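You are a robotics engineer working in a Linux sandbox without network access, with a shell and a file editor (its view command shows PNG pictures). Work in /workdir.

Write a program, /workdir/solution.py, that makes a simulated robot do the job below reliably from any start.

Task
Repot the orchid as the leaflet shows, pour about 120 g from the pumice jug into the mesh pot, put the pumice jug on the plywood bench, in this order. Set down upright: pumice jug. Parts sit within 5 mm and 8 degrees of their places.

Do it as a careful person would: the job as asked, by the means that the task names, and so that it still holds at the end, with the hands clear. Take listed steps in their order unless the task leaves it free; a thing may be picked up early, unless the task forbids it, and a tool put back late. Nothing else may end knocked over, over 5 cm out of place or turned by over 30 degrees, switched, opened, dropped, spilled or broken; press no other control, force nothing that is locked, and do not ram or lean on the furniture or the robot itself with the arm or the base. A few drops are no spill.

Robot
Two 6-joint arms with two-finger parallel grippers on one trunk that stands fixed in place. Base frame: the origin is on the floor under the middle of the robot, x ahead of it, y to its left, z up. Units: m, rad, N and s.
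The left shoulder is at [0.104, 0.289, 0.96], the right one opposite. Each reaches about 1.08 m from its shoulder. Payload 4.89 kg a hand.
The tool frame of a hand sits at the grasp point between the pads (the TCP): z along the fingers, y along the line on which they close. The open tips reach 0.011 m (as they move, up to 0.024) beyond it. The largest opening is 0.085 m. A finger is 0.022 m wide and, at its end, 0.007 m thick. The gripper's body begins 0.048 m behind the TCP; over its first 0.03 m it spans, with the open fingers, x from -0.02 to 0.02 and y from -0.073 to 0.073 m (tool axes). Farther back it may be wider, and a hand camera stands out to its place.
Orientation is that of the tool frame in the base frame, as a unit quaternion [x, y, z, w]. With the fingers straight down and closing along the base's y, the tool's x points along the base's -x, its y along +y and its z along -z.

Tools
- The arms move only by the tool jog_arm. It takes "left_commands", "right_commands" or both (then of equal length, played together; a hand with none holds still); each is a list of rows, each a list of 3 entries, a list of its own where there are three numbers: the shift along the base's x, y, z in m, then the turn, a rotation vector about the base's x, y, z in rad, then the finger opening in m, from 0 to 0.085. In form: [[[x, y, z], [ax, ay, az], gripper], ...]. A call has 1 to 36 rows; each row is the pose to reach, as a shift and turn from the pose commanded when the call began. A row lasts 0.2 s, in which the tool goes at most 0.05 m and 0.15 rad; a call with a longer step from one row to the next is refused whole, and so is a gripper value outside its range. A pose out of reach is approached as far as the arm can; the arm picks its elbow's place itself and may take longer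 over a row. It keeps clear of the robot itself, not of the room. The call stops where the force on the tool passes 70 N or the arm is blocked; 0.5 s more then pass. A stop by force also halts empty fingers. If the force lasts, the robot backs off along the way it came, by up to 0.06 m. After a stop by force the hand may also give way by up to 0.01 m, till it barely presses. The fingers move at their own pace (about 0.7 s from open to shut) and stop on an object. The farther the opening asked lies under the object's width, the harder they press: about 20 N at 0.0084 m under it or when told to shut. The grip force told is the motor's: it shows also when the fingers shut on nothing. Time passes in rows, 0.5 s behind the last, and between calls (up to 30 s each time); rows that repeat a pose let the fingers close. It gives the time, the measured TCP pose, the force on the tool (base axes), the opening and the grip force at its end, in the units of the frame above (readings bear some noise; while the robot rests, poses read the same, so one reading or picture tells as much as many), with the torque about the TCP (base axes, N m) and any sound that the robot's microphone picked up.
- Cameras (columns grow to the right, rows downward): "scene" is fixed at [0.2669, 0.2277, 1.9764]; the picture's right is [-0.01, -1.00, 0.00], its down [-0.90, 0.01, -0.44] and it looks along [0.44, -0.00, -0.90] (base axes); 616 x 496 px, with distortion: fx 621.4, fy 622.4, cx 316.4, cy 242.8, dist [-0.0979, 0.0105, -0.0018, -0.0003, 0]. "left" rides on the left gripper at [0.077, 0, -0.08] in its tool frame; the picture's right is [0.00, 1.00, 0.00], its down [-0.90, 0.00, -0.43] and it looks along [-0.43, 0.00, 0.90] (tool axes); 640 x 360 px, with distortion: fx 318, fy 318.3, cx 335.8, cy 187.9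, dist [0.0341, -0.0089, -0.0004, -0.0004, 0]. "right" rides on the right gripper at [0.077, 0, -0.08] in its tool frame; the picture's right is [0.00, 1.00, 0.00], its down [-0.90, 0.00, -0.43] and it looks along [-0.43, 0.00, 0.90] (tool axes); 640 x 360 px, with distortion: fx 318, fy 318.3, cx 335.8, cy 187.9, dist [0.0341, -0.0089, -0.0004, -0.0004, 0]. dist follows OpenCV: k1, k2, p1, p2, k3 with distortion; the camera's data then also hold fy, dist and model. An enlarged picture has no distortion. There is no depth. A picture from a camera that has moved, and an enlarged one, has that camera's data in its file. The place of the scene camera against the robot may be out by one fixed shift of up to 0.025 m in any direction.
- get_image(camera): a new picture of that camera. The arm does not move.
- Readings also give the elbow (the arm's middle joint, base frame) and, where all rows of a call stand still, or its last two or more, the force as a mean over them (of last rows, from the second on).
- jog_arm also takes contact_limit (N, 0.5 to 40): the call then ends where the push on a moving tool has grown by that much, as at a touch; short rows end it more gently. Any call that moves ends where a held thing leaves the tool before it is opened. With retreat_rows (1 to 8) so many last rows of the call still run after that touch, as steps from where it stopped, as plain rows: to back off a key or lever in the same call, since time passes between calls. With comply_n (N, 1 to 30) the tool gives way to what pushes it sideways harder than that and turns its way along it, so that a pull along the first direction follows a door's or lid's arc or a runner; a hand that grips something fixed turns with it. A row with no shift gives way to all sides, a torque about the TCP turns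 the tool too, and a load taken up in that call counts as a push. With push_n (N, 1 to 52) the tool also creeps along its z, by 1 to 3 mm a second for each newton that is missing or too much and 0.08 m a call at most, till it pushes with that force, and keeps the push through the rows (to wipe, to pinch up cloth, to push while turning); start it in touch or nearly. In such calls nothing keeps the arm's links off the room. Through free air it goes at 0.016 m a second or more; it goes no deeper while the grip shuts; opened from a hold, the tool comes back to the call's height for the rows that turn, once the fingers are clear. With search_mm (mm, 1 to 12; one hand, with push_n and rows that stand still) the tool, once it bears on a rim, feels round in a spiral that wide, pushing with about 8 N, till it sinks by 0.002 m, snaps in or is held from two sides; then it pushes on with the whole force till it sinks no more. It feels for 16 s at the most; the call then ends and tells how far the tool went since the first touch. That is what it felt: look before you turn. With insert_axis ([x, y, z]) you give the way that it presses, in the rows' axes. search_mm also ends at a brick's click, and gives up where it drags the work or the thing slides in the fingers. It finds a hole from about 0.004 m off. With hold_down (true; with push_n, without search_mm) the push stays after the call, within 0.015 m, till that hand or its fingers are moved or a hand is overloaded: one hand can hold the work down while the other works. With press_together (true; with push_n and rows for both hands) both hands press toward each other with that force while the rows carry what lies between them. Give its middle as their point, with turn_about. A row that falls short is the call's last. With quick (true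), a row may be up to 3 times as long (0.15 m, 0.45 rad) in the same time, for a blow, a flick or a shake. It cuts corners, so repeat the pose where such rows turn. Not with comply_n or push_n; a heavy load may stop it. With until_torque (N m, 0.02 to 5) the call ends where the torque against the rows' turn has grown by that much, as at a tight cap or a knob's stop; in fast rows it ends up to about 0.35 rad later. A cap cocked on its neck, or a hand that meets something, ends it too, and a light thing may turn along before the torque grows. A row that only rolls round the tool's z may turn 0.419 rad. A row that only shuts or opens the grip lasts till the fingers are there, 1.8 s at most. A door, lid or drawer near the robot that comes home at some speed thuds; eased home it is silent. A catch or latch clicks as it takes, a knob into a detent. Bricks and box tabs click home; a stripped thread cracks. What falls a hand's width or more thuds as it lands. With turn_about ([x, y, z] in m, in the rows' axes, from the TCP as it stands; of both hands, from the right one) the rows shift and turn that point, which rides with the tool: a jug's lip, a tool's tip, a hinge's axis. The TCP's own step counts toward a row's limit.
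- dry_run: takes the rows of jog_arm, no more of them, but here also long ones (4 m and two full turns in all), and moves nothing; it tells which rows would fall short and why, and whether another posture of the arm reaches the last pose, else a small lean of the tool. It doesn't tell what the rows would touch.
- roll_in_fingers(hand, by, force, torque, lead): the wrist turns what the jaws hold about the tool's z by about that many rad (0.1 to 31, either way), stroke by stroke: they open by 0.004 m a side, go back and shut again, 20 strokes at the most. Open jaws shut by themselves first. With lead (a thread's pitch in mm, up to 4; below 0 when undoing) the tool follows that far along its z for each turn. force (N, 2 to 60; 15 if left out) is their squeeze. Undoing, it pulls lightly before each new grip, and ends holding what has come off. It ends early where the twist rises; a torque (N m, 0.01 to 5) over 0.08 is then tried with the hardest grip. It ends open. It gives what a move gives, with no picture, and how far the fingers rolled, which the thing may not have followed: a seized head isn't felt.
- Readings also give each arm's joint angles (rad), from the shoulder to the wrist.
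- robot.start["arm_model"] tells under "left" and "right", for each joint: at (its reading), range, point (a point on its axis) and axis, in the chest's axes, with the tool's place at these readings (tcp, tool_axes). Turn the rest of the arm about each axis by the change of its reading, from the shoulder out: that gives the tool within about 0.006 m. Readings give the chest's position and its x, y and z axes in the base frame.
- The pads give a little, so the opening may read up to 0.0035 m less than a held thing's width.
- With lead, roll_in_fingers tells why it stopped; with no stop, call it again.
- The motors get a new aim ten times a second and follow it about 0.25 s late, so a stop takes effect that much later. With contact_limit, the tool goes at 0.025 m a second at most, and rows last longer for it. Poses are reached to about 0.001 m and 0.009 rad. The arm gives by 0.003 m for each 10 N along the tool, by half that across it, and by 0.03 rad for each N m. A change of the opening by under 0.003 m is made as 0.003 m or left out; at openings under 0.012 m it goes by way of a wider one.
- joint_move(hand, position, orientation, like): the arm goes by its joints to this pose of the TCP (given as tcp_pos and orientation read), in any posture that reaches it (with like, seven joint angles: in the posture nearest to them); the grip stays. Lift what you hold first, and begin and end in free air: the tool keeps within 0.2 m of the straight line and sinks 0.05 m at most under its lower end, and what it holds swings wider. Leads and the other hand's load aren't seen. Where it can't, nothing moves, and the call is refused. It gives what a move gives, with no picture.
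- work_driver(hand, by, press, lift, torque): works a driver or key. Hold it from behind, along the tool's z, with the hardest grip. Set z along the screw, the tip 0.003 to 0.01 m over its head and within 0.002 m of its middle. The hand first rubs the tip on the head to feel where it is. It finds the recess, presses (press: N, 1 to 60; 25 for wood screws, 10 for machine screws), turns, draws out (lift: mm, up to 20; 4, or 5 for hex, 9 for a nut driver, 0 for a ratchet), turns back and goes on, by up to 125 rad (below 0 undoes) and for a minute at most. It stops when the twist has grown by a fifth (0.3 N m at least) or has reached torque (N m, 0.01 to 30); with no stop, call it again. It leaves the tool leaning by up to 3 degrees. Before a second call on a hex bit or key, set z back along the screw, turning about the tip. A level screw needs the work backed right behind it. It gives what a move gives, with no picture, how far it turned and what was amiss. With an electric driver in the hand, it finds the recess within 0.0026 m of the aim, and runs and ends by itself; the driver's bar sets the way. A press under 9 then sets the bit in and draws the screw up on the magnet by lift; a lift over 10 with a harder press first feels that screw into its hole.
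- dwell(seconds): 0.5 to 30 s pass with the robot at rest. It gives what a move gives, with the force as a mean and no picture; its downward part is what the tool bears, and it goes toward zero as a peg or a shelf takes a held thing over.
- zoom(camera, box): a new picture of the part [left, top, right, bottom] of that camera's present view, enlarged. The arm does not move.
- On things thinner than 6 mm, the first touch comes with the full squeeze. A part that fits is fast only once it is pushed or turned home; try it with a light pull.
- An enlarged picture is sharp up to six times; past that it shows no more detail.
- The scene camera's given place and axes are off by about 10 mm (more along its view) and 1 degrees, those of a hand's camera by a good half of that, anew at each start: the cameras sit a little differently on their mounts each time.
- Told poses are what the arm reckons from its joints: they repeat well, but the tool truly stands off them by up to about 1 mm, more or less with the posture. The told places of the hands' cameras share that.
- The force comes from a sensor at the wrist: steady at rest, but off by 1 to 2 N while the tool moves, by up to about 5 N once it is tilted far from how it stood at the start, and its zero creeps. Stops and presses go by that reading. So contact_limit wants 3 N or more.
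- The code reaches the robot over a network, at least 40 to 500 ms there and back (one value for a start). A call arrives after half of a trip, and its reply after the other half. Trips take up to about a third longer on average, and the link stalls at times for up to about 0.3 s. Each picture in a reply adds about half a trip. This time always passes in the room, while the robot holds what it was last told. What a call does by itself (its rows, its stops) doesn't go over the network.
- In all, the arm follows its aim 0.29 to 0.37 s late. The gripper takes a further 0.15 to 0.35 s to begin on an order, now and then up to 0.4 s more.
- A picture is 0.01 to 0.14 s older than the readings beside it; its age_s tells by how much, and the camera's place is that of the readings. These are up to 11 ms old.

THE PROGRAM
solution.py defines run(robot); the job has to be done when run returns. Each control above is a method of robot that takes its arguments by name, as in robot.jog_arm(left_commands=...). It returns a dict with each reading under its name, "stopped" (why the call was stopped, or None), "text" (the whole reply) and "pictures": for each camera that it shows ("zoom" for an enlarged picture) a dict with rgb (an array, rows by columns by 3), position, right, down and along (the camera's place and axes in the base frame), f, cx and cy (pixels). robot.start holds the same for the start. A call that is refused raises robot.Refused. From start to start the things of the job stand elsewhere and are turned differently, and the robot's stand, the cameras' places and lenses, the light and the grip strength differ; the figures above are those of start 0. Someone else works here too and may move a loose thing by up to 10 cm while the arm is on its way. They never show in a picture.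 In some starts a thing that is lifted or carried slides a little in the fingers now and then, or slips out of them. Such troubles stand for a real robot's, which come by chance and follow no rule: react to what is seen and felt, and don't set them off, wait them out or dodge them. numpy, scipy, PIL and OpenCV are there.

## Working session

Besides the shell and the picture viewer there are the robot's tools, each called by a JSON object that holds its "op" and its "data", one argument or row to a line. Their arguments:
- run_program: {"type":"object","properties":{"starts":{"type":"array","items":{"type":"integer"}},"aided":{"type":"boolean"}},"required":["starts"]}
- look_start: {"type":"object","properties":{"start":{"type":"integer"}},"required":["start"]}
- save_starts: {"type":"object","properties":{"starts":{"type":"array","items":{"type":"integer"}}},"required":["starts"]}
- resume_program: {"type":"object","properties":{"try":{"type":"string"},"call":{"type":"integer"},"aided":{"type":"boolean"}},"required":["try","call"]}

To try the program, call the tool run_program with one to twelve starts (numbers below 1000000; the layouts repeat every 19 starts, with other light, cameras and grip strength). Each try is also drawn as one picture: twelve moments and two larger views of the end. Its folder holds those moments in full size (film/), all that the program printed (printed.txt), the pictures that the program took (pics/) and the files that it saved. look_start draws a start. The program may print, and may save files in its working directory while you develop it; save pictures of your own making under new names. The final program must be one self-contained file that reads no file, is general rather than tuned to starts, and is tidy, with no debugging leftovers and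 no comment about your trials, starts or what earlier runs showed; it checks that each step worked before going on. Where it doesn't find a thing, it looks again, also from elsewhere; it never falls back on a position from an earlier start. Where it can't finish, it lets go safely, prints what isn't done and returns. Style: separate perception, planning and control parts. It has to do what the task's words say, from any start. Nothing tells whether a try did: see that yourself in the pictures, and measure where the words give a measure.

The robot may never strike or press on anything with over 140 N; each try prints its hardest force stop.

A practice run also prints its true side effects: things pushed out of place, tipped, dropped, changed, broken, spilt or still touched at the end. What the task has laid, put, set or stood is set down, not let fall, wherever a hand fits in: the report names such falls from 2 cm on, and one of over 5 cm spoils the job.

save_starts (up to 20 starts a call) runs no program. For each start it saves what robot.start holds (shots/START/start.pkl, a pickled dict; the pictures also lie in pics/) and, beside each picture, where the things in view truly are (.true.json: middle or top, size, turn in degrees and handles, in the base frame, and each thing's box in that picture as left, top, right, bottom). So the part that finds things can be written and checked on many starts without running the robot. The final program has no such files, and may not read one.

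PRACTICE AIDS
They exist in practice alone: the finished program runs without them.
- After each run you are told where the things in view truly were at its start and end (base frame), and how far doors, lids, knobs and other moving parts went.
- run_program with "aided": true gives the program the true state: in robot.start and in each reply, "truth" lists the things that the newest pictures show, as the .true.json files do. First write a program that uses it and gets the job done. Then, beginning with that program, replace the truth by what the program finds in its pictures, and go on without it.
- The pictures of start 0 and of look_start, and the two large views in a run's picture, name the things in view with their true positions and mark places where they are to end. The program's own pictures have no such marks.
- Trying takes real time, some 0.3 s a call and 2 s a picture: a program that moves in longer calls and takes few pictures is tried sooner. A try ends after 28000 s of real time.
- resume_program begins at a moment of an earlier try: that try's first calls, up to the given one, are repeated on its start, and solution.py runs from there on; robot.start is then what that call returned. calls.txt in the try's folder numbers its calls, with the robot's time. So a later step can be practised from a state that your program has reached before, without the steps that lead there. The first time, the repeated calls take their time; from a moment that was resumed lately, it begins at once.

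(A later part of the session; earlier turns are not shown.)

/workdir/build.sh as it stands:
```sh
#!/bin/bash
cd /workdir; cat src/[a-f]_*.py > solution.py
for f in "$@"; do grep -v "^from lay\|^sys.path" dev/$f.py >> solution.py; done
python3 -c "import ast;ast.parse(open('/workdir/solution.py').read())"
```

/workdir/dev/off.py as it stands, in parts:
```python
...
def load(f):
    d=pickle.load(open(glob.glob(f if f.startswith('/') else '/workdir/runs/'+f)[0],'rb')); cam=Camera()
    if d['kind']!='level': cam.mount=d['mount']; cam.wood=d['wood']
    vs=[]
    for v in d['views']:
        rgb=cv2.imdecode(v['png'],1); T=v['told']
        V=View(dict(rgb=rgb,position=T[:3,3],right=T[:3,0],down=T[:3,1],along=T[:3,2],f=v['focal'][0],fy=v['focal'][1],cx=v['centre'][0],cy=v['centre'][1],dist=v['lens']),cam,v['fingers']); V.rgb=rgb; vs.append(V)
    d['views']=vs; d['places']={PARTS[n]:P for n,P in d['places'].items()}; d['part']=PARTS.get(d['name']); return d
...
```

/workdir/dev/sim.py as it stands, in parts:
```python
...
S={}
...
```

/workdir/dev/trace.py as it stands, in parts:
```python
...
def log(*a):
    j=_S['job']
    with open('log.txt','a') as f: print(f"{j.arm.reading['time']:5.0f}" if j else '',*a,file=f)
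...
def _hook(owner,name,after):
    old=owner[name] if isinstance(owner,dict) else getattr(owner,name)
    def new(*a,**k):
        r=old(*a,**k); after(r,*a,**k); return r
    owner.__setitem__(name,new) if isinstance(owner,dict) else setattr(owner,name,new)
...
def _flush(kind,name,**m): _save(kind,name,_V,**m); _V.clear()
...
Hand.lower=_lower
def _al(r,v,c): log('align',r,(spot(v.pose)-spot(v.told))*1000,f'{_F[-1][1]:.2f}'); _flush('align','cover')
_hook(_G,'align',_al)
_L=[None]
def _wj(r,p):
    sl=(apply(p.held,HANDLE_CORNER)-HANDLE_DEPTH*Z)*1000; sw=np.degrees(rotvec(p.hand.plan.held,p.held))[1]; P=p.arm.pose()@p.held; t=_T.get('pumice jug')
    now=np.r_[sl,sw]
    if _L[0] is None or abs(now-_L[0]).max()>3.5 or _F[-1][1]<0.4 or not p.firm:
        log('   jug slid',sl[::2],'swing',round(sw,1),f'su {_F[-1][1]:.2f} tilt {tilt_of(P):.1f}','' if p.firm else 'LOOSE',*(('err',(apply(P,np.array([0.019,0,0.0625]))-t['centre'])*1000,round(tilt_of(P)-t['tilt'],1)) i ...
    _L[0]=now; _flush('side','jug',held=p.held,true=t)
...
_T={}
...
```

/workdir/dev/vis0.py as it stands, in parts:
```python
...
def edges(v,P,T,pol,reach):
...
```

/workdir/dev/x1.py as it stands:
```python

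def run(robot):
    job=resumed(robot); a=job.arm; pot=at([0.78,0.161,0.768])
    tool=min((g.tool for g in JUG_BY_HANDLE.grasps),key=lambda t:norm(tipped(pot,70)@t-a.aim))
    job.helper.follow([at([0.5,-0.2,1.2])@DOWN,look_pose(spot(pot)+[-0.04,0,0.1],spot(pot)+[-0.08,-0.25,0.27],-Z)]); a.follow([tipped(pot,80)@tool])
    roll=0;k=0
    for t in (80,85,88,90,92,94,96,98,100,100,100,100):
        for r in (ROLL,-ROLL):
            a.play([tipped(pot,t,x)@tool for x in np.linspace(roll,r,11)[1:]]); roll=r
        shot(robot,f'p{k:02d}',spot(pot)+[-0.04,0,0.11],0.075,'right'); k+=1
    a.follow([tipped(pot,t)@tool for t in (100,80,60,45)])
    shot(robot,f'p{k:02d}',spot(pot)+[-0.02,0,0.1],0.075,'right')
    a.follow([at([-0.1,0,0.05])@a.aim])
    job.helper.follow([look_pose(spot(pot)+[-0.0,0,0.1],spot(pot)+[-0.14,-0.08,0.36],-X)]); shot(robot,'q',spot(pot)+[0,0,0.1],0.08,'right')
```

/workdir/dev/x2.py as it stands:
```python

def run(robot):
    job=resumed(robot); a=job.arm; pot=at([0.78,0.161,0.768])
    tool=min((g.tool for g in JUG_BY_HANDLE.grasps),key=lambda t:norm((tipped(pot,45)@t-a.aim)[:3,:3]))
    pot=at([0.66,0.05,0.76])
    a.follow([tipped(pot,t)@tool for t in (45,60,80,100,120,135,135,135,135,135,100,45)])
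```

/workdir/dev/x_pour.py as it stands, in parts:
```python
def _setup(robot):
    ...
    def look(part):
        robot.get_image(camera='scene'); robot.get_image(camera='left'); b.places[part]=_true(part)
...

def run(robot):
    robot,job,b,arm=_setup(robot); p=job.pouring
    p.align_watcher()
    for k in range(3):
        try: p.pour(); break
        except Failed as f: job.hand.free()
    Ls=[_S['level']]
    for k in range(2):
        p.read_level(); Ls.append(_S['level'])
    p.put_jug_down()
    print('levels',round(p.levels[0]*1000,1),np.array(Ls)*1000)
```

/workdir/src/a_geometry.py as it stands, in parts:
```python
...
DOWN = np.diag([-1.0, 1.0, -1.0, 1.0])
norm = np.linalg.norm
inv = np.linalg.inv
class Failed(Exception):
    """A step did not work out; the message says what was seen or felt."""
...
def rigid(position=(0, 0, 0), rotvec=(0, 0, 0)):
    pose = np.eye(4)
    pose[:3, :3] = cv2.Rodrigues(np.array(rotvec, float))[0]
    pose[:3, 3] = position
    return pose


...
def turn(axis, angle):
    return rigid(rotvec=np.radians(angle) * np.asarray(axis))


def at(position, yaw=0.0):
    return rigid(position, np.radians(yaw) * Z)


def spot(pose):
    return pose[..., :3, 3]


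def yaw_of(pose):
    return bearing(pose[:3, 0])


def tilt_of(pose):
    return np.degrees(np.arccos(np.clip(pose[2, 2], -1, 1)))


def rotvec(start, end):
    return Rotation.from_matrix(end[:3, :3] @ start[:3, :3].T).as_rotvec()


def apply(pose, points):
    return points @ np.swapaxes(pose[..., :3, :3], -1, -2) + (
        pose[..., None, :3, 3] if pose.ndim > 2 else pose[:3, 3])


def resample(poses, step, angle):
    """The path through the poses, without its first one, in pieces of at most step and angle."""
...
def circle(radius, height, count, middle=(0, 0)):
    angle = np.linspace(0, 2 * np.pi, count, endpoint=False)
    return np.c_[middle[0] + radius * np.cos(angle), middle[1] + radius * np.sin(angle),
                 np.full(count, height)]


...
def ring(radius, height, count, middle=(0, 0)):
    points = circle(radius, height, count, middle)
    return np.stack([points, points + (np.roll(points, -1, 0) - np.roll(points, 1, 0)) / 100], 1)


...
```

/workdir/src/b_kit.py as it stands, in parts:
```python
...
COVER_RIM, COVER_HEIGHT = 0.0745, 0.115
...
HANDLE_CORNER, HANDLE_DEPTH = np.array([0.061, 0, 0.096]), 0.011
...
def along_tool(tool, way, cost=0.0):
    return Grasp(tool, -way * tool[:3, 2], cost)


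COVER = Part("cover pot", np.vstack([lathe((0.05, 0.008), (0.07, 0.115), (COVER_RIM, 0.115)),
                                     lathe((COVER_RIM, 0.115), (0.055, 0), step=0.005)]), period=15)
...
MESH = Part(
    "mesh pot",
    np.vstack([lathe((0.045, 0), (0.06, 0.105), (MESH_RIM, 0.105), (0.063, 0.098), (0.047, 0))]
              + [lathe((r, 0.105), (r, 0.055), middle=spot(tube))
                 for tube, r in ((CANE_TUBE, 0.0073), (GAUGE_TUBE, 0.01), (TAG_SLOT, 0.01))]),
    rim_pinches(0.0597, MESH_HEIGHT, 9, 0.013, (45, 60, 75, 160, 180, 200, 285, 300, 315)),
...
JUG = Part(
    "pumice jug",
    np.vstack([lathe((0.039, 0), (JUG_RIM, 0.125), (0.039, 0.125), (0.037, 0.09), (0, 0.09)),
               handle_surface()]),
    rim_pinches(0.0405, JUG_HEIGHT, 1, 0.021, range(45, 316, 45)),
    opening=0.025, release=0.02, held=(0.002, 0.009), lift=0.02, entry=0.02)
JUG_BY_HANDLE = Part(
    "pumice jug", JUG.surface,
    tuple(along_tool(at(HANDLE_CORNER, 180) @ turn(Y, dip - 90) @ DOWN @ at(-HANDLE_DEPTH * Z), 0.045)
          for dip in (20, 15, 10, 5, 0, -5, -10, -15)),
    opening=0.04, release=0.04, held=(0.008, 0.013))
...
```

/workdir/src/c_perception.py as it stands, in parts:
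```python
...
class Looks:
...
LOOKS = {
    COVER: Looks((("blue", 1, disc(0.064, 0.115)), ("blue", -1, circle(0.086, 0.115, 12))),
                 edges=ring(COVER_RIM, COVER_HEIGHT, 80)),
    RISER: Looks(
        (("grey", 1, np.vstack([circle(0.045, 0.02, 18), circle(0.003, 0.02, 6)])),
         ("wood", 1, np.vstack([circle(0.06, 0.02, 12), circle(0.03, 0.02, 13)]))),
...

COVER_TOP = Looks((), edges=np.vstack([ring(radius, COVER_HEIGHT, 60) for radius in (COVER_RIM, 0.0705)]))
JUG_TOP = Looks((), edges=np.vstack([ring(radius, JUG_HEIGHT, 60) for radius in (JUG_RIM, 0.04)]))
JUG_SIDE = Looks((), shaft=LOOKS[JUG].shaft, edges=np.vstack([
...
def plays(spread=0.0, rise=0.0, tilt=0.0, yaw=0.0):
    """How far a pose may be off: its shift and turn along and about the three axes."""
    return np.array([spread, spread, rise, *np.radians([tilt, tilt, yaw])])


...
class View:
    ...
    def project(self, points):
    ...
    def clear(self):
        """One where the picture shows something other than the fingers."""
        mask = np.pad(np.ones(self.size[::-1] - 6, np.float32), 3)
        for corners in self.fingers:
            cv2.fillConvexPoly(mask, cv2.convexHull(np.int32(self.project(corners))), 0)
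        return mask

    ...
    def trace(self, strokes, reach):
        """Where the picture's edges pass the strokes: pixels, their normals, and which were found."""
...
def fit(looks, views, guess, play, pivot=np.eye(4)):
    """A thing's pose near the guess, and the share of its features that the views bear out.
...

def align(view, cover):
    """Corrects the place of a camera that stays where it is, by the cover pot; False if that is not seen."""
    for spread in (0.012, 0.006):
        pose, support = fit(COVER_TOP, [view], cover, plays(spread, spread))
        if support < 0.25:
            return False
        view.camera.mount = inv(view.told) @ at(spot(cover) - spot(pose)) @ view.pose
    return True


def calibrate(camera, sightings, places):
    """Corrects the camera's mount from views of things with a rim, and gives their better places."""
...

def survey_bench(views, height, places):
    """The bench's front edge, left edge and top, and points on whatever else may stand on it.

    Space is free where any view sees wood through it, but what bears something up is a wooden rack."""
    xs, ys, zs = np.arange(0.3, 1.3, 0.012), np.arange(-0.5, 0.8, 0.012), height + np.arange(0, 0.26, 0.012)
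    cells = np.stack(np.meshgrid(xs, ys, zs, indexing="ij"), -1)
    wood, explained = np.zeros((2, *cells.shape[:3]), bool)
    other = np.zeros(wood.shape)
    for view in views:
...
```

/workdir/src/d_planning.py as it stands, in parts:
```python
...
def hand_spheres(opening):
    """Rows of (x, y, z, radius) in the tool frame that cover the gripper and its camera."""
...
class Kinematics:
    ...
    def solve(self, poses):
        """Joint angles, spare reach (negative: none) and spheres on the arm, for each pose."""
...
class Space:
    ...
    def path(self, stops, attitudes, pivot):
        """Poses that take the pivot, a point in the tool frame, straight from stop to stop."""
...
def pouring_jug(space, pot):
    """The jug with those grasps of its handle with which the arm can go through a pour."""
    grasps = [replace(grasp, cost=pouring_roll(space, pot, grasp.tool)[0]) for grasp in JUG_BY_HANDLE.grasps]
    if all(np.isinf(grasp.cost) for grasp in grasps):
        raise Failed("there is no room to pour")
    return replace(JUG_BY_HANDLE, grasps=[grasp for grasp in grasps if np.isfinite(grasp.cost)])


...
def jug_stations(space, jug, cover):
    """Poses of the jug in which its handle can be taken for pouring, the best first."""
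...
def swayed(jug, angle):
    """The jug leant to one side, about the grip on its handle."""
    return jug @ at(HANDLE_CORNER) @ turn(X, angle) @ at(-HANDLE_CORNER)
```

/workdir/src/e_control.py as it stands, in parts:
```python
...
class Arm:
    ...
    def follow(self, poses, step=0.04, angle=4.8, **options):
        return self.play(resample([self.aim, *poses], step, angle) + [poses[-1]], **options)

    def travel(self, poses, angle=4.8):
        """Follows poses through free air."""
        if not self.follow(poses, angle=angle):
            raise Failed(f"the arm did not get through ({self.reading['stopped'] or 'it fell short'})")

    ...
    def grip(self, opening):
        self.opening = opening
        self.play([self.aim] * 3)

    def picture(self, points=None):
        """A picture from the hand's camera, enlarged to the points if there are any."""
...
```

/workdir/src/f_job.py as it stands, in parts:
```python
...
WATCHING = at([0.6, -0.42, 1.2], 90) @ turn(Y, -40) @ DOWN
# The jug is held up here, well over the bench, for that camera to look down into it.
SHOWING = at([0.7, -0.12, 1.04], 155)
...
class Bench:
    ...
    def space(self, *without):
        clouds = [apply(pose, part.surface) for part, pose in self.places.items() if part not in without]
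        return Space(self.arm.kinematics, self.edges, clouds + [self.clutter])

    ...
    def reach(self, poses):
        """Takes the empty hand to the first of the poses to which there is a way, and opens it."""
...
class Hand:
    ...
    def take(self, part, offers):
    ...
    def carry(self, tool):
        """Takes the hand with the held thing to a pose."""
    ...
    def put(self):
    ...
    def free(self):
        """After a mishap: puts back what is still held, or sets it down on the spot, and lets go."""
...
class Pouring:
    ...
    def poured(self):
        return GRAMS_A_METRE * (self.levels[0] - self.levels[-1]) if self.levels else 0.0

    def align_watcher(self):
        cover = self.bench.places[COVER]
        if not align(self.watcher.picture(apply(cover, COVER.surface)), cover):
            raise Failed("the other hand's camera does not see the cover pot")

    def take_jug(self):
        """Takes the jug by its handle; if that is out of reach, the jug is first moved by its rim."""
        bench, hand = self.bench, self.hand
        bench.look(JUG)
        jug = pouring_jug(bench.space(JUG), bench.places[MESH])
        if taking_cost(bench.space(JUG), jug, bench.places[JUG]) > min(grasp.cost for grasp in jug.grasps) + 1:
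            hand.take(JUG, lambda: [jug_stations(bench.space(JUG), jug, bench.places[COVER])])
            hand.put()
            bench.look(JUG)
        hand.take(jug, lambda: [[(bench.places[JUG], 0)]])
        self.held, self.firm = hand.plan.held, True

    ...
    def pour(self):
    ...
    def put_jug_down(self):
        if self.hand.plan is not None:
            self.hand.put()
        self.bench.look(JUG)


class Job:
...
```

View /tmp/a.png

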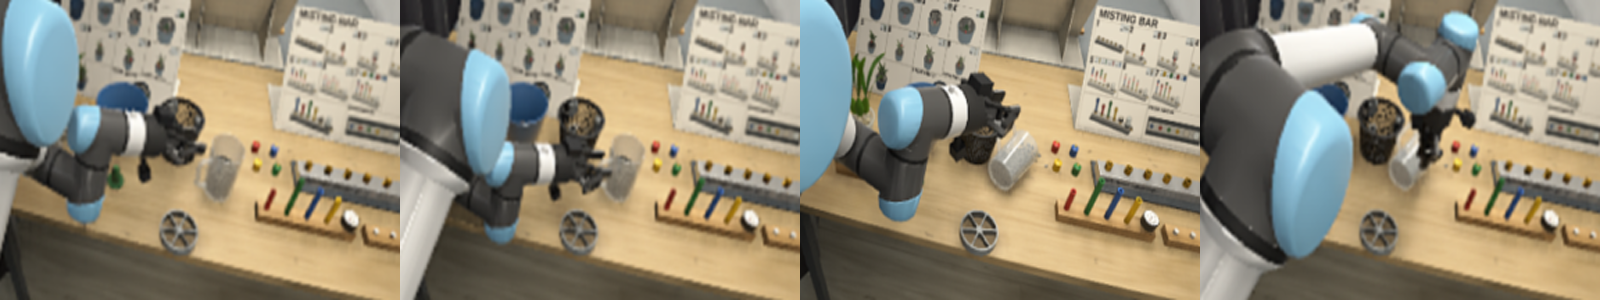

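```bash
cd /workdir; python3 - <<'EOF'
p='src/c_perception.py'; s=open(p).read()
a=s.index('def align(view, cover):'); b=s.index('def survey_bench(')
s=s[:a]+'''def calibrate(camera, sightings, places, doubt=0.02):
    """Corrects the camera's mount from views of things with a rim, and gives their better places.

    The doubt is how far the places given may be out."""
    parts = list(dict.fromkeys(part for part, _ in sightings))
    tops = {part: part.surface[:, 2].max() * Z for part in parts}
    leeway = np.r_[np.full(6, 0.02), np.full(3 * len(parts), doubt)]
    for spread in (0.009, 0.004, 0.002):
        seen = []
        for part, view in sightings:
            pose, support = fit(LOOKS[part], [view], places[part], plays(spread, spread, yaw=3))
            if support > 0.45:
                seen.append((parts.index(part), view.told, apply(inv(view.pose) @ pose, tops[part])))

        def errors(values):
            mount, middles = rigid(values[:3], values[3:6]), values[6:].reshape(-1, 3)
            pairs = [(apply(inv(told @ mount), middles[k]), local) for k, told, local in seen]
            return np.r_[np.ravel([(*(a[:2] / a[2] - b[:2] / b[2]) / 0.001, (a[2] / b[2] - 1) / 0.01)
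                                   for a, b in pairs]), (values - start) / leeway]

        start = np.r_[np.zeros(6), np.ravel([apply(places[part], tops[part]) for part in parts])]
        values = least_squares(errors, start, loss="soft_l1", x_scale=0.001).x
        camera.mount = rigid(values[:3], values[3:6])
        places = {part: at(middle - tops[part], yaw_of(places[part]))
                  for part, middle in zip(parts, values[6:].reshape(-1, 3))}
    if len(seen) < 2:
        raise Failed("the cover pot's rim is not to be seen")
    return places


'''+s[b:]
s=s.replace('''COVER_TOP = Looks((), edges=np.vstack([ring(radius, COVER_HEIGHT, 60) for radius in (COVER_RIM, 0.0705)]))
''','')
open(p,'w').write(s)

p='src/f_job.py'; s=open(p).read()
a=s.index('    def align_watcher(self):'); b=s.index('    def take_jug(self):')
s=s[:a]+'''    def align_watcher(self):
        """Measures how the other hand's camera sits, from a near and a far view of the cover pot."""
        cover, sightings = self.bench.places[COVER], []
        self.bench.reach([STANDING_ASIDE])
        for pose in (cover @ NEAR_THE_COVER, WATCHING):
            self.watcher.follow([pose])
            sightings.append((COVER, self.watcher.picture(apply(cover, COVER.surface))))
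        calibrate(self.watcher.camera, sightings, {COVER: cover}, doubt=0.0005)

'''+s[b:]
s=s.replace('''# The jug is held up here''','''# Once it comes near, to measure that camera by the cover pot, and the left hand makes room.
NEAR_THE_COVER = at([-0.05, -0.17, 0.35], 90) @ turn(Y, -15) @ DOWN
STANDING_ASIDE = at([0.7, 0.44, 1.2], -30) @ DOWN
# The jug is held up here''')
open(p,'w').write(s)

p='dev/trace.py'; s=open(p).read()
a=s.index('def _al('); b=s.index('_L=[None]')
s=s[:a]+'''def _al(r,p):
    m=p.watcher.camera.mount; log('align',spot(m)*1000,np.degrees(rotvec(np.eye(4),m))*10,*[f'{s:.2f}' for _,s in _F[-6:]]); _flush('align','cover')
_hook(Pouring,'align_watcher',_al)
'''+s[b:]
open(p,'w').write(s)
p='dev/x_pour.py'; s=open(p).read()
a=s.index("    for k in range(3):\n        try: p.pour()")
s=s[:a]+'''    try: p.pour()
    except Failed as f: job.hand.free(); return print(f)
    p.put_jug_down()
    print('levels',np.array(p.levels)*1000,round(p.poured()))
'''
open(p,'w').write(s)
EOF
cd dev; cat > t2.py <<'EOF'
from sim import *
j=Job(Rb); S['job']=j; b=j.bench; KL=b.arm.kinematics; KR=j.watcher.kinematics
print(KL.solve(STANDING_ASIDE)[1])
hs=hand_spheres(0.085)
L=np.vstack([KL.solve(STANDING_ASIDE)[2],apply(STANDING_ASIDE,hs[:,:3])])
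for C in ((0.68,0.161),(0.68,0.261),(0.88,0.161),(0.88,0.261)):
    cov=at([*C,0.74]); P=cov@NEAR_THE_COVER; path=np.array(resample([WATCHING,P],0.04,4.8)); jn,sp,arm=KR.solve(path)
    R=np.vstack([arm.reshape(-1,3),apply(path,hs[:,:3]).reshape(-1,3)])
    f=j.watcher.finder; f.told=P@j.watcher.lens
    print(C,round(sp.min()*1000),'arms',round(cKDTree(L).query(R)[0].min()*1000),'low',R[R[:,0]>0.4][:,2].min().round(3),f.project(apply(cov,circle(COVER_RIM,0.115,4))).round(),norm(spot(f.told)-spot(cov)-0.115*Z))
EOF
python3 t2.py; cd ..; ./build.sh trace x_pour
```

```text
0.09929319743064802
(0.68, 0.161) 113 arms 374 low 1.082 [[234. 197.]
 [299. 237.]
 [355. 197.]
 [289. 146.]] 0.39787984903410295
(0.68, 0.261) 106 arms 276 low 1.082 [[234. 197.]
 [299. 237.]
 [355. 197.]
 [289. 146.]] 0.39787984903410295
(0.88, 0.161) -8 arms 404 low 1.082 [[234. 197.]
 [299. 237.]
 [355. 197.]
 [289. 146.]] 0.39787984903410295
(0.88, 0.261) -45 arms 315 low 1.082 [[234. 197.]
 [299. 237.]
 [355. 197.]
 [289. 146.]] 0.39787984903410295
```

```bash
cd /workdir/dev; cat > t2.py <<'EOF'
from sim import *
j=Job(Rb); S['job']=j; b=j.bench; KL=b.arm.kinematics; KR=j.watcher.kinematics
hs=hand_spheres(0.085)
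L=np.vstack([KL.solve(STANDING_ASIDE)[2],apply(STANDING_ASIDE,hs[:,:3])])
for off,yaw,pitch in (([-0.11,-0.18,0.34],60,-20),([-0.13,-0.17,0.34],55,-20),([-0.1,-0.2,0.34],65,-20)):
  print(off)
  for C in ((0.68,0.261),(0.88,0.261)):
    cov=at([*C,0.74]); P=cov@at(off,yaw)@turn(Y,pitch)@DOWN; path=np.array(resample([WATCHING,P],0.04,4.8)); jn,sp,arm=KR.solve(path)
    R=np.vstack([arm.reshape(-1,3),apply(path,hs[:,:3]).reshape(-1,3)])
    f=j.watcher.finder; f.told=P@j.watcher.lens
    print(C,round(sp.min()*1000),'arms',round(cKDTree(L).query(R)[0].min()*1000),'low',R[R[:,0]>0.4][:,2].min().round(3),f.project(apply(cov,circle(COVER_RIM,0.115,4))).round().ravel(),norm(spot(f.told)-spot(cov)-0.115*Z))
f.told=WATCHING@j.watcher.lens; print(f.project(apply(SHOWING,0.06*Z)),norm(spot(f.told)-apply(SHOWING,0.06*Z)),f.project(np.array([[0.68,0.261,0.855],[0.88,0.161,0.855]])))
EOF
python3 t2.py
```

```text
[-0.11, -0.18, 0.34]
(0.68, 0.261) 101 arms 310 low 1.071 [284. 223. 357. 235. 384. 185. 298. 168.] 0.4140972230031535
(0.88, 0.261) 55 arms 296 low 1.071 [284. 223. 357. 235. 384. 185. 298. 168.] 0.4140972230031535
[-0.13, -0.17, 0.34]
(0.68, 0.261) 96 arms 308 low 1.071 [285. 227. 358. 234. 378. 183. 291. 172.] 0.41637859917750303
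(0.88, 0.261) 68 arms 280 low 1.071 [285. 227. 358. 234. 378. 183. 291. 172.] 0.41637859917750303
[-0.1, -0.2, 0.34]
(0.68, 0.261) 104 arms 326 low 1.071 [282. 226. 352. 241. 384. 195. 303. 174.] 0.4236795464541134
(0.88, 0.261) 53 arms 321 low 1.071 [282. 226. 352. 241. 384. 195. 303. 174.] 0.4236795464541134
[258.9 239.7] 0.43720587578726283 [[306.  188.9]
 [220.1 171.9]]
```

```bash
cd /workdir; sed -i 's/^NEAR_THE_COVER = .*/NEAR_THE_COVER = at([-0.1, -0.2, 0.34], 65) @ turn(Y, -20) @ DOWN/' src/f_job.py; sed -i 's/if _L\[0\] is None or abs(now-_L\[0\]).max()>3.5/if _L[0] is None or abs(now-_L[0]).max()>2.5/' dev/trace.py; ./build.sh trace x_pour
```

```text
(no output)
```

{"op": "run_program", "data": {
  "starts": [171,177,178,182,183,189],
  "aided": true
}}

```text
start 171: the program ran to its end; ended at 267 s after 103 calls; force stops 0; side effects: spilled 120 ml or g; something was spilt; picture: runs/048_start171/film.png
truly, at the start (base frame, m): pot riser middle [0.803, 0.106, 0.75], turned -85.0 degrees; mesh pot middle [1.034, -0.022, 0.793], turned -64.0 degrees; air cone middle [0.72, 0.225, 0.764], turned -78.0 degrees; potbound orchid middle [0.818, 0.441, 0.869], turned -89.0 degrees; green cane middle [0.738, 0.449, 0.846], turned -90.0 degrees; water level gauge middle [0.735, 0.401, 0.791], turned -90.0 degrees; yellow name tag middle [0.736, 0.351, 0.791], turned -90.0 degrees; pumice jug middle [0.76, -0.043, 0.803], turned 111.0 degrees; plywood bench top [0.96, -0.079, 0.74], turned -90.0 degrees
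truly, at the end (base frame, m): pot riser middle [0.803, 0.106, 0.75], turned -85.0 degrees; mesh pot middle [1.034, -0.022, 0.793], turned -64.0 degrees; air cone middle [0.72, 0.225, 0.764], turned -78.0 degrees; potbound orchid middle [0.818, 0.441, 0.869], turned -89.0 degrees; green cane middle [0.738, 0.449, 0.846], turned -90.0 degrees; water level gauge middle [0.735, 0.401, 0.791], turned -90.0 degrees; yellow name tag middle [0.736, 0.351, 0.791], turned -90.0 degrees; pumice jug middle [0.76, -0.046, 0.806], turned 115.0 degrees; plywood bench top [0.96, -0.079, 0.74], turned -90.0 degrees; red riser middle [0.75, -0.154, 0.784], turned -90.0 degrees; green riser middle [0.75, -0.206, 0.807], turned -90.0 degrees; yellow mist nozzle middle [0.88, -0.144, 0.755], turned -90.0 degrees; glazed cover pot middle [0.88, 0.261, 0.798], turned -90.0 degrees; red mist nozzle middle [0.94, -0.144, 0.755], turned -90.0 degrees; green mist nozzle middle [0.88, -0.199, 0.755], turned -90.0 degrees; blue riser middle [0.75, -0.258, 0.799], turned -90.0 degrees
levels [78.1 37.1 33.2 30. ] 121

start 177: the program ran to its end; ended at 434 s after 152 calls; force stops 0; side effects: spilled 118 ml or g; something was spilt; picture: runs/048_start177/film.png
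truly, at the start (base frame, m): pot riser middle [0.664, 0.198, 0.75], turned 101.0 degrees; mesh pot middle [0.931, -0.049, 0.793], turned -73.0 degrees; air cone middle [0.701, 0.414, 0.764], turned -64.0 degrees; potbound orchid middle [0.902, 0.394, 0.869], turned -125.0 degrees; green cane middle [0.738, 0.349, 0.846], turned -90.0 degrees; water level gauge middle [0.735, 0.301, 0.791], turned -90.0 degrees; yellow name tag middle [0.736, 0.251, 0.791], turned -90.0 degrees; pumice jug middle [0.769, -0.057, 0.803], turned -123.0 degrees; plywood bench top [0.96, -0.179, 0.74], turned -90.0 degrees; green riser middle [0.75, -0.306, 0.807], turned -90.0 degrees; red riser middle [0.75, -0.254, 0.784], turned -90.0 degrees
truly, at the end (base frame, m): pot riser middle [0.664, 0.198, 0.75], turned 101.0 degrees; mesh pot middle [0.931, -0.049, 0.793], turned -73.0 degrees; air cone middle [0.701, 0.414, 0.764], turned -64.0 degrees; potbound orchid middle [0.902, 0.394, 0.869], turned -125.0 degrees; green cane middle [0.738, 0.349, 0.846], turned -90.0 degrees; water level gauge middle [0.735, 0.301, 0.791], turned -90.0 degrees; yellow name tag middle [0.736, 0.251, 0.791], turned -90.0 degrees; pumice jug middle [0.695, -0.121, 0.808], turned 139.0 degrees; plywood bench top [0.96, -0.179, 0.74], turned -90.0 degrees; red riser middle [0.75, -0.254, 0.784], turned -90.0 degrees; green riser middle [0.75, -0.306, 0.807], turned -90.0 degrees; blue riser middle [0.75, -0.358, 0.799], turned -90.0 degrees; yellow mist nozzle middle [0.88, -0.244, 0.755], turned -90.0 degrees; glazed cover pot middle [0.88, 0.161, 0.798], turned -90.0 degrees; green mist nozzle middle [0.88, -0.299, 0.755], turned -90.0 degrees; yellow riser middle [0.75, -0.41, 0.792], turned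 -90.0 degrees
levels [81.3 67.6 36.8 34.2] 119

start 178: the program ran to its end; ended at 260 s after 97 calls; force stops 0; side effects: spilled 119 ml or g; something was spilt; picture: runs/048_start178/film.png
truly, at the start (base frame, m): pot riser middle [0.528, 0.074, 0.75], turned -95.0 degrees; mesh pot middle [0.685, -0.109, 0.793], turned -75.0 degrees; air cone middle [0.626, 0.027, 0.764], turned -89.0 degrees; potbound orchid middle [0.733, 0.372, 0.869], turned -122.0 degrees; green cane middle [0.538, 0.349, 0.846], turned -90.0 degrees; water level gauge middle [0.535, 0.301, 0.791], turned -90.0 degrees; yellow name tag middle [0.536, 0.251, 0.791], turned -90.0 degrees; pumice jug middle [0.454, -0.132, 0.803], turned -119.0 degrees; plywood bench top [0.76, -0.179, 0.74], turned -90.0 degrees; red riser middle [0.55, -0.254, 0.784], turned -90.0 degrees; green riser middle [0.55, -0.306, 0.807], turned -90.0 degrees; glazed cover pot middle [0.68, 0.161, 0.798], turned -90.0 degrees; blue riser middle [0.55, -0.358, 0.799], turned -90.0 degrees; yellow mist nozzle middle [0.68, -0.244, 0.755], turned -90.0 degrees; green mist nozzle middle [0.68, -0.299, 0.755], turned -90.0 degrees; yellow riser middle [0.55, -0.41, 0.792], turned -90.0 degrees
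truly, at the end (base frame, m): pot riser middle [0.528, 0.074, 0.75], turned -95.0 degrees; mesh pot middle [0.685, -0.109, 0.793], turned -75.0 degrees; air cone middle [0.628, 0.028, 0.764], turned -88.0 degrees; potbound orchid middle [0.733, 0.372, 0.869], turned -122.0 degrees; green cane middle [0.538, 0.349, 0.846], turned -90.0 degrees; water level gauge middle [0.535, 0.301, 0.791], turned -90.0 degrees; yellow name tag middle [0.536, 0.251, 0.791], turned -90.0 degrees; pumice jug middle [0.519, -0.087, 0.805], turned 133.0 degrees; plywood bench top [0.76, -0.179, 0.74], turned -90.0 degrees; red riser middle [0.55, -0.254, 0.784], turned -90.0 degrees; glazed cover pot middle [0.68, 0.161, 0.798], turned -90.0 degrees; green riser middle [0.55, -0.306, 0.807], turned -90.0 degrees; yellow mist nozzle middle [0.68, -0.244, 0.755], turned -90.0 degrees; blue riser middle [0.55, -0.358, 0.799], turned -90.0 degrees; green mist nozzle middle [0.68, -0.299, 0.755], turned -90.0 degrees; red mist nozzle middle [0.74, -0.244, 0.755], turned -90.0 degrees
levels [78.8 36.8 29.4] 124

start 182: the program ran to its end; ended at 208 s after 83 calls; force stops 0; side effects: spilled 114 ml or g; something was spilt; picture: runs/048_start182/film.png
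truly, at the start (base frame, m): pot riser middle [0.649, -0.006, 0.75], turned 52.0 degrees; mesh pot middle [0.802, 0.0, 0.793], turned -4.0 degrees; air cone middle [0.617, 0.156, 0.764], turned 55.0 degrees; potbound orchid middle [0.736, 0.392, 0.869], turned -122.0 degrees; green cane middle [0.638, 0.348, 0.846], turned -90.0 degrees; water level gauge middle [0.635, 0.301, 0.791], turned -90.0 degrees; yellow name tag middle [0.636, 0.251, 0.791], turned -90.0 degrees; pumice jug middle [0.618, -0.142, 0.803], turned 177.0 degrees; plywood bench top [0.86, -0.179, 0.74], turned -90.0 degrees; green riser middle [0.65, -0.306, 0.807], turned -90.0 degrees; red riser middle [0.65, -0.254, 0.784], turned -90.0 degrees; blue riser middle [0.65, -0.358, 0.799], turned -90.0 degrees; yellow riser middle [0.65, -0.41, 0.792], turned -90.0 degrees; yellow mist nozzle middle [0.78, -0.244, 0.755], turned -90.0 degrees; green mist nozzle middle [0.78, -0.299, 0.755], turned -90.0 degrees; pressure gauge middle [0.65, -0.462, 0.771], turned -90.0 degrees
truly, at the end (base frame, m): pot riser middle [0.649, -0.006, 0.75], turned 52.0 degrees; mesh pot middle [0.802, 0.0, 0.793], turned -4.0 degrees; air cone middle [0.617, 0.156, 0.764], turned 55.0 degrees; potbound orchid middle [0.736, 0.392, 0.869], turned -122.0 degrees; green cane middle [0.638, 0.348, 0.846], turned -90.0 degrees; water level gauge middle [0.635, 0.301, 0.791], turned -90.0 degrees; yellow name tag middle [0.636, 0.251, 0.791], turned -90.0 degrees; pumice jug middle [0.618, -0.142, 0.803], turned 177.0 degrees; plywood bench top [0.86, -0.179, 0.74], turned -90.0 degrees; red riser middle [0.65, -0.254, 0.784], turned -90.0 degrees; green riser middle [0.65, -0.306, 0.807], turned -90.0 degrees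; blue riser middle [0.65, -0.358, 0.799], turned -90.0 degrees; yellow mist nozzle middle [0.78, -0.244, 0.755], turned -90.0 degrees; yellow riser middle [0.65, -0.41, 0.792], turned -90.0 degrees; green mist nozzle middle [0.78, -0.299, 0.755], turned -90.0 degrees; red mist nozzle middle [0.84, -0.244, 0.755], turned -90.0 degrees
levels [74.9 30.  27.7] 119

start 183: the program ran to its end; ended at 192 s after 96 calls; force stops 0; side effects: rp jug is still touched; picture: runs/048_start183/film.png
truly, at the start (base frame, m): pot riser middle [0.701, 0.028, 0.75], turned -34.0 degrees; mesh pot middle [0.856, -0.014, 0.793], turned -172.0 degrees; air cone middle [0.791, 0.28, 0.764], turned 96.0 degrees; potbound orchid middle [0.964, 0.358, 0.869], turned -88.0 degrees; green cane middle [0.738, 0.348, 0.846], turned -90.0 degrees; water level gauge middle [0.735, 0.301, 0.791], turned -90.0 degrees; yellow name tag middle [0.736, 0.251, 0.791], turned -90.0 degrees; pumice jug middle [0.722, -0.144, 0.803], turned -85.0 degrees; plywood bench top [0.96, -0.179, 0.74], turned -90.0 degrees
truly, at the end (base frame, m): pot riser middle [0.701, 0.028, 0.75], turned -34.0 degrees; mesh pot middle [0.856, -0.014, 0.793], turned -172.0 degrees; air cone middle [0.791, 0.28, 0.764], turned 96.0 degrees; potbound orchid middle [0.964, 0.358, 0.869], turned -88.0 degrees; green cane middle [0.738, 0.348, 0.846], turned -90.0 degrees; water level gauge middle [0.735, 0.301, 0.791], turned -90.0 degrees; yellow name tag middle [0.736, 0.251, 0.791], turned -90.0 degrees; pumice jug middle [0.691, -0.09, 0.806], turned 131.0 degrees; plywood bench top [0.96, -0.179, 0.74], turned -90.0 degrees; red riser middle [0.75, -0.254, 0.784], turned -90.0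 degrees; green riser middle [0.75, -0.306, 0.807], turned -90.0 degrees; yellow mist nozzle middle [0.88, -0.244, 0.755], turned -90.0 degrees; blue riser middle [0.75, -0.358, 0.799], turned -90.0 degrees; glazed cover pot middle [0.88, 0.161, 0.798], turned -90.0 degrees; green mist nozzle middle [0.88, -0.299, 0.755], turned -90.0 degrees; red mist nozzle middle [0.94, -0.244, 0.755], turned -90.0 degrees
the pumice jug does not go into its place

start 189: the program ran to its end; ended at 302 s after 116 calls; force stops 0; side effects: spilled 118 ml or g; something was spilt; picture: runs/048_start189/film.png
truly, at the start (base frame, m): pot riser middle [0.719, 0.075, 0.75], turned -176.0 degrees; mesh pot middle [0.958, -0.054, 0.793], turned -156.0 degrees; air cone middle [0.659, 0.375, 0.764], turned -28.0 degrees; potbound orchid middle [0.83, 0.377, 0.869], turned -71.0 degrees; green cane middle [0.738, 0.349, 0.846], turned -90.0 degrees; water level gauge middle [0.735, 0.301, 0.791], turned -90.0 degrees; yellow name tag middle [0.736, 0.251, 0.791], turned -90.0 degrees; pumice jug middle [0.779, -0.056, 0.803], turned 88.0 degrees; plywood bench top [0.96, -0.179, 0.74], turned -90.0 degrees; red riser middle [0.75, -0.254, 0.784], turned -90.0 degrees; green riser middle [0.75, -0.306, 0.807], turned -90.0 degrees
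truly, at the end (base frame, m): pot riser middle [0.719, 0.075, 0.75], turned -176.0 degrees; mesh pot middle [0.958, -0.054, 0.793], turned -156.0 degrees; air cone middle [0.659, 0.375, 0.764], turned -28.0 degrees; potbound orchid middle [0.83, 0.377, 0.869], turned -71.0 degrees; green cane middle [0.738, 0.349, 0.846], turned -90.0 degrees; water level gauge middle [0.735, 0.301, 0.791], turned -90.0 degrees; yellow name tag middle [0.736, 0.251, 0.791], turned -90.0 degrees; pumice jug middle [0.689, -0.127, 0.807], turned 135.0 degrees; plywood bench top [0.96, -0.179, 0.74], turned -90.0 degrees; red riser middle [0.75, -0.254, 0.784], turned -90.0 degrees; green riser middle [0.75, -0.306, 0.807], turned -90.0 degrees; blue riser middle [0.75, -0.358, 0.799], turned -90.0 degrees; yellow mist nozzle middle [0.88, -0.244, 0.755], turned -90.0 degrees; glazed cover pot middle [0.88, 0.161, 0.798], turned -90.0 degrees; green mist nozzle middle [0.88, -0.299, 0.755], turned -90.0 degrees; yellow riser middle [0.75, -0.41, 0.792], turned -90.0 degrees
levels [67.4 29.2 23.9 20.3] 119
```

```bash
cd /workdir; for s in 183 171 177 178 182 189; do echo == $s; grep -v "TIP\|pot \[" runs/048_start$s/log.txt | cut -c1-170; done
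```

```text
== 183
   11 align [-4.3 -0.2 -0.4] [1.  1.5 1.3] 0.95 0.80 0.95 0.81 0.95 0.81
   43   took pumice jug w 0.0038 F 19.2 tool [679.7 -128.3 887.7] yaw -85.1 tilt 179.1
   56   lowered pumice jug feels 2 [0.3 0.1 0.5]
   75   took pumice jug w 0.0109 F 22.0 tool [674.4 -82.6 867.6] yaw 139.3 tilt 100.2
   79    jug slid [-4.2  0.2] swing 14.5 su 0.62 tilt 14.5 LOOSE err [ 1.2 -0.2  1.8] 0.5
   90 POURED 0.0 level 80.6
  141   lowered pumice jug feels 13 [-0.  -0.4 30.4]
  141 MISHAP the pumice jug does not go into its place | w 0.0109 [694.4 -98.9 876.4] yaw 141.3 tilt 100.1 None
  185   lowered pumice jug feels 13 [-0.1 -0.1 30.1]
== 171
   11 align [-1.4  4.2 -6.1] [-3.9 -0.8 -1.6] 0.81 0.89 0.76 0.79 0.75 0.78
   34   took pumice jug w 0.0109 F 35.7 tool [741.7 6.0 869.5] yaw 111.0 tilt 110.3
   42    jug slid [-1.3 -2.1] swing -0.6 su 0.56 tilt 0.7  err [-1.2  0.4  2.9] 0.7
   52 POURED 0.0 level 78.1
  142 POURED 103.5 level 37.1
  199 POURED 113.2 level 33.2
  243 POURED 121.2 level 30.0
  262   lowered pumice jug feels 2 [-0.1  0.5  3.4]
== 177
   11 align [6.1 3.2 7.3] [1.8 2.4 1.9] 0.82 0.76 0.76 0.72 0.78 0.69
   51   took pumice jug w 0.0052 F 20.8 tool [770.6 -1.3 888.5] yaw 12.1 tilt 179.1
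   71   lowered pumice jug feels 2 [-0.4 -0.1  0.6]
   96   took pumice jug w 0.0108 F 21.3 tool [650.8 -51.8 866.3] yaw -169.3 tilt 90.3
  100    jug slid [-1.6  0.3] swing 0.5 su 0.64 tilt 0.7  err [-0.3 -0.6  1.8] 0.7
  111 POURED 0.0 level 81.3
  124    jug slid [-1.8 -1.8] swing 9.7 su 0.64 tilt 74.3 LOOSE err [ 0.8 -0.4  1.3] 0.3
  135   lowered pumice jug feels 1 [0.1 0.1 6. ]
  165   took pumice jug w 0.0052 F 20.4 tool [673.1 -99.4 887.8] yaw 87.1 tilt 179.1
  172   lowered pumice jug feels 2 [ 0.  -0.2  1.5]
  194   took pumice jug w 0.0108 F 21.6 tool [649.6 -82.6 865.8] yaw 159.0 tilt 90.3
  202    jug slid [1.  0.5] swing -1.6 su 0.62 tilt 63.2  err [ 1.2 -0.1  1.5] 0.2
  217    jug slid [2.6 1.9] swing -4.8 su 0.66 tilt 86.1  err [0.6 1.5 0.4] 0.1
  223    jug slid [3.  2.9] swing -9.8 su 0.63 tilt 86.1 LOOSE err [1.  0.5 0.7] 0.1
  239   lowered pumice jug feels 2 [0.  0.2 5.7]
  255   took pumice jug w 0.0108 F 21.4 tool [649.2 -83.8 865.7] yaw 138.4 tilt 90.7
  266    jug slid [-2.3  0.7] swing -0.1 su 0.57 tilt 0.4  err [ 0.8 -0.3  2.2] 0.4
  277 POURED 34.4 level 67.6
  316    jug slid [0.2 0.5] swing -2.3 su 0.63 tilt 89.4  err [0.8 0.7 0.9] 0.4
  360 POURED 111.9 level 36.8
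  414 POURED 118.5 level 34.2
  429   lowered pumice jug feels 2 [-0.4  0.   4.1]
== 178
   11 align [-2.8 -3.4 -3.5] [-1.2 -2.9 -0.8] 0.99 0.79 0.99 0.80 0.99 0.80
   39   took pumice jug w 0.0048 F 32.5 tool [474.2 -154.4 887.5] yaw -164.1 tilt 179.0
   51   lowered pumice jug feels 2 [-0.4 -0.1  0.6]
   70   took pumice jug w 0.0108 F 34.5 tool [480.0 -48.0 868.3] yaw 132.7 tilt 105.0
   75    jug slid [-2.2 -0.9] swing -0.3 su 0.64 tilt 0.3  err [ 0.3 -0.1  2.5] 0.3
   86 POURED 0.0 level 78.8
   98    jug slid [ 0.2 -2.1] swing 4.5 su 0.65 tilt 69.4  err [0.9 0.1 3. ] 0.4
  106    jug slid [ 1.1 -0.4] swing 0.6 su 0.73 tilt 83.0  err [0.3 0.6 2.2] -0.0
  169    jug slid [1.4 1.3] swing 4.7 su 0.62 tilt 3.8  err [-0.4  1.   2.6] -0.2
  179 POURED 105.8 level 36.8
  200    jug slid [3.2 0.8] swing 3.2 su 0.73 tilt 90.0  err [1.4 0.6 2. ] 1.0
  227    jug slid [2.8 3.7] swing 2.7 su 0.68 tilt 0.3  err [-0.2 -0.1  2.7] 0.3
  238 POURED 124.3 level 29.4
  255   lowered pumice jug feels 2 [-0.3  0.6 -1.3]
== 182
   11 align [ 2.1 -5.   3.1] [ 1.9 -2.3 -0.3] 0.74 0.74 0.75 0.74 0.76 0.71
   38   took pumice jug w 0.0108 F 32.3 tool [565.2 -139.3 867.6] yaw 176.7 tilt 100.4
   42    jug slid [-2.2  0.9] swing 0.2 su 0.60 tilt 0.4  err [ 0.7 -0.3  2.2] 0.4
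   51 POURED 0.0 level 74.9
  143 POURED 113.1 level 30.0
  155    jug slid [1.5 1.4] swing 1.4 su 0.63 tilt 68.1  err [0.9 0.2 1.3] 0.1
  188 POURED 119.0 level 27.7
  203   lowered pumice jug feels 2 [-0.1  0.2  1.4]
== 189
   11 align [-2.3 -3.9 -2.6] [-4.2  4.6 -2.8] 0.82 0.84 0.78 0.78 0.80 0.79
   41   took pumice jug w 0.0052 F 23.4 tool [750.4 -44.9 888.6] yaw 43.1 tilt 179.1
   50   lowered pumice jug feels 2 [0.1 0.5 1.7]
   71   took pumice jug w 0.0108 F 24.7 tool [649.4 -82.9 865.6] yaw 159.0 tilt 90.2
   75    jug slid [-1.  -0.5] swing 4.5 su 0.60 tilt 4.7  err [-0.4  0.3  0.8] 0.7
   84 POURED 0.0 level 67.4
  146    jug slid [0.  0.8] swing 2.0 su 0.61 tilt 90.3  err [1.3 0.  0.1] 0.3
  176 POURED 96.2 level 29.2
  232 POURED 109.6 level 23.9
  273    jug slid [1.2 2.1] swing 6.0 su 0.62 tilt 3.8  err [ 0.1 -0.1  1.3] -0.2
  283 POURED 118.5 level 20.3
  297   lowered pumice jug feels 2 [-1.  -0.6  3.6]
```

```bash
cd /workdir; grep -n "HANDLE_DEPTH\|depth" dev/e1[0-6].py dev/x1.py dev/x2.py dev/t_jug.py | head -20; cat runs/048_start183/calls.txt | sed -n 20,45p | tr '\n' ';'
python3 - <<'EOF'
import cv2,glob,numpy as np,sys
sys.path.insert(0,'/workdir/dev')
from off import *
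a=load('048_start183/d002*'); b=load('048_start183/d003*')
ims=[a['views'][0].rgb[...,::-1]]+[v.rgb[...,::-1] for v in b['views']]
cv2.imwrite('/tmp/a.png',np.vstack([np.hstack(ims[:2]),np.hstack(ims[2:])]))
EOF
```

```text
20 57.4 s jog_arm;21 59.8 s jog_arm;22 60.0 s get_image;23 60.3 s get_image;24 67.1 s jog_arm;25 70.8 s jog_arm;26 72.8 s jog_arm;27 75.2 s jog_arm;28 79.1 s jog_arm;29 79.2 s zoom;30 84.3 s jog_arm;31 86.1 s jog_arm;32 86.3 s zoom;33 88.2 s jog_arm;34 88.4 s zoom;35 89.9 s jog_arm;36 90.0 s zoom;37 94.9 s jog_arm;38 99.6 s jog_arm;39 101.8 s jog_arm;40 103.0 s jog_arm;41 104.8 s jog_arm;42 106.0 s jog_arm;43 107.8 s jog_arm;44 109.0 s jog_arm;45 110.8 s jog_arm;
```

View /tmp/a.png

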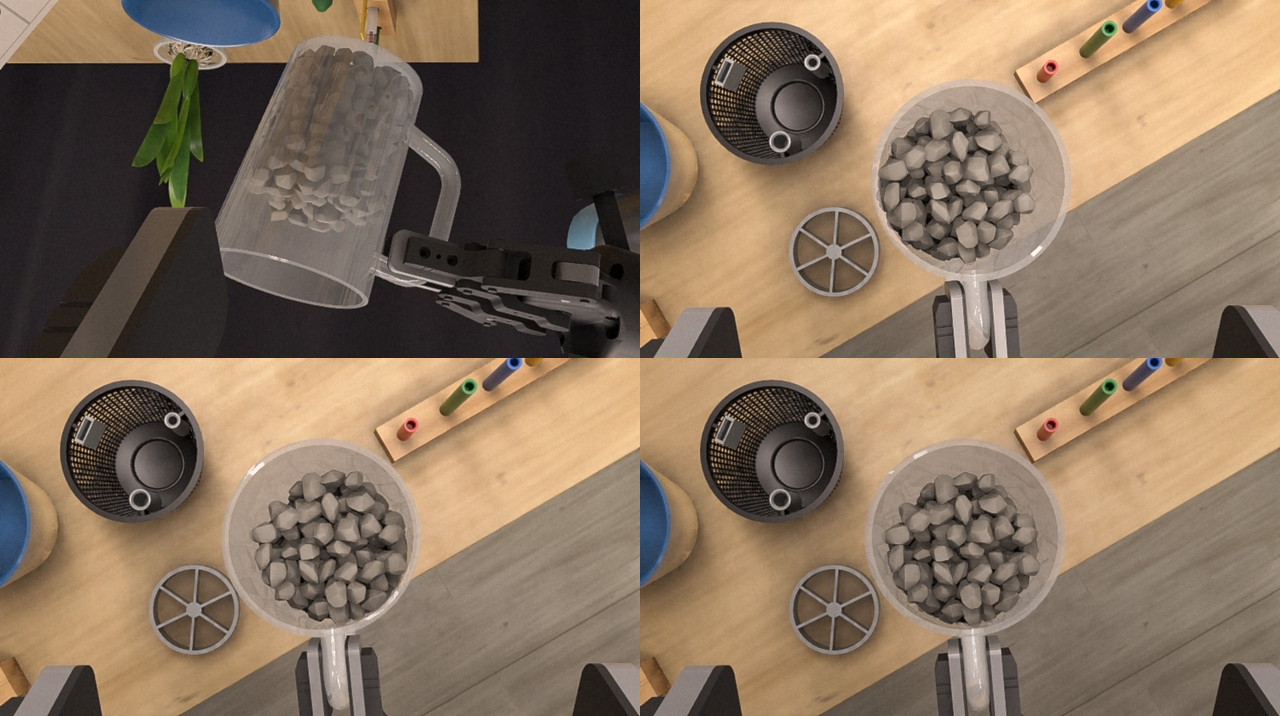

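```bash
cd /workdir; python3 - <<'EOF'
s=open('dev/x_pour.py').read(); s=s[:s.index('def run(robot):')]
s+='''def run(robot):
    robot,job,b,arm=_setup(robot); p=job.pouring; h=job.hand
    p.align_watcher(); b.look(JUG)
    st=at([b.edges[0]+0.09,b.places[COVER][1,3]-0.29,0.74],140)
    if norm(spot(b.places[JUG])-spot(st))>0.01:
        h.take(JUG,lambda:[jug_stations(b.space(JUG),pouring_jug(b.space(JUG),b.places[MESH]),b.places[COVER])]); h.put()
    def swing():
        job.watcher.picture(apply(arm.pose()@h.plan.held,JUG.surface)); _V.clear(); t=_T['pumice jug']; P=arm.pose()@h.plan.held
        return round(t['tilt']-tilt_of(P),1)
    for depth,dip in ((0.004,0),(0.004,10),(0.011,0),(0.004,20),(0.011,10)):
        b.look(JUG); J=b.places[JUG]; back=0.011*abs(np.sin(np.radians(dip)))
        part=replace(JUG_BY_HANDLE,grasps=(along_tool(at(HANDLE_CORNER,180)@turn(Y,dip-90)@DOWN@at(-(depth+(back if depth<0.01 else 0))*Z),0.045),))
        try:
            h.take(part,lambda:[[(J,0)]]); held=h.plan.held; out=[swing()]
            h.carry(SHOWING@inv(held)); out.append(swing())
            for k in range(2):
                arm.travel(np.array([swayed(SHOWING,a) for a in (30,60,60,30,0,-33,-33,0)])@inv(held),8); out.append(swing())
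            arm.travel(np.array([SHOWING@at(HANDLE_CORNER)@turn(Y,-a)@at(-HANDLE_CORNER) for a in (20,45)])@inv(held)); out.append(swing())
            arm.travel([SHOWING@inv(held)]); out.append(swing())
            print(depth,dip,'F',arm.reading['left_finger_force'],out)
            plan=h.plan; h.carry(plan.entry[0]); arm.follow([*plan.entry],0.004,contact_limit=12); h.plan=None
            arm.grip(0.04); arm.follow(at(spot(arm.pose())-spot(plan.entry[-1]))@plan.retreat,0.01)
        except Failed as f: print(depth,dip,f); h.free()
'''
open('dev/x_grip.py','w').write(s)
EOF
./build.sh trace x_grip
```

```text
(no output)
```

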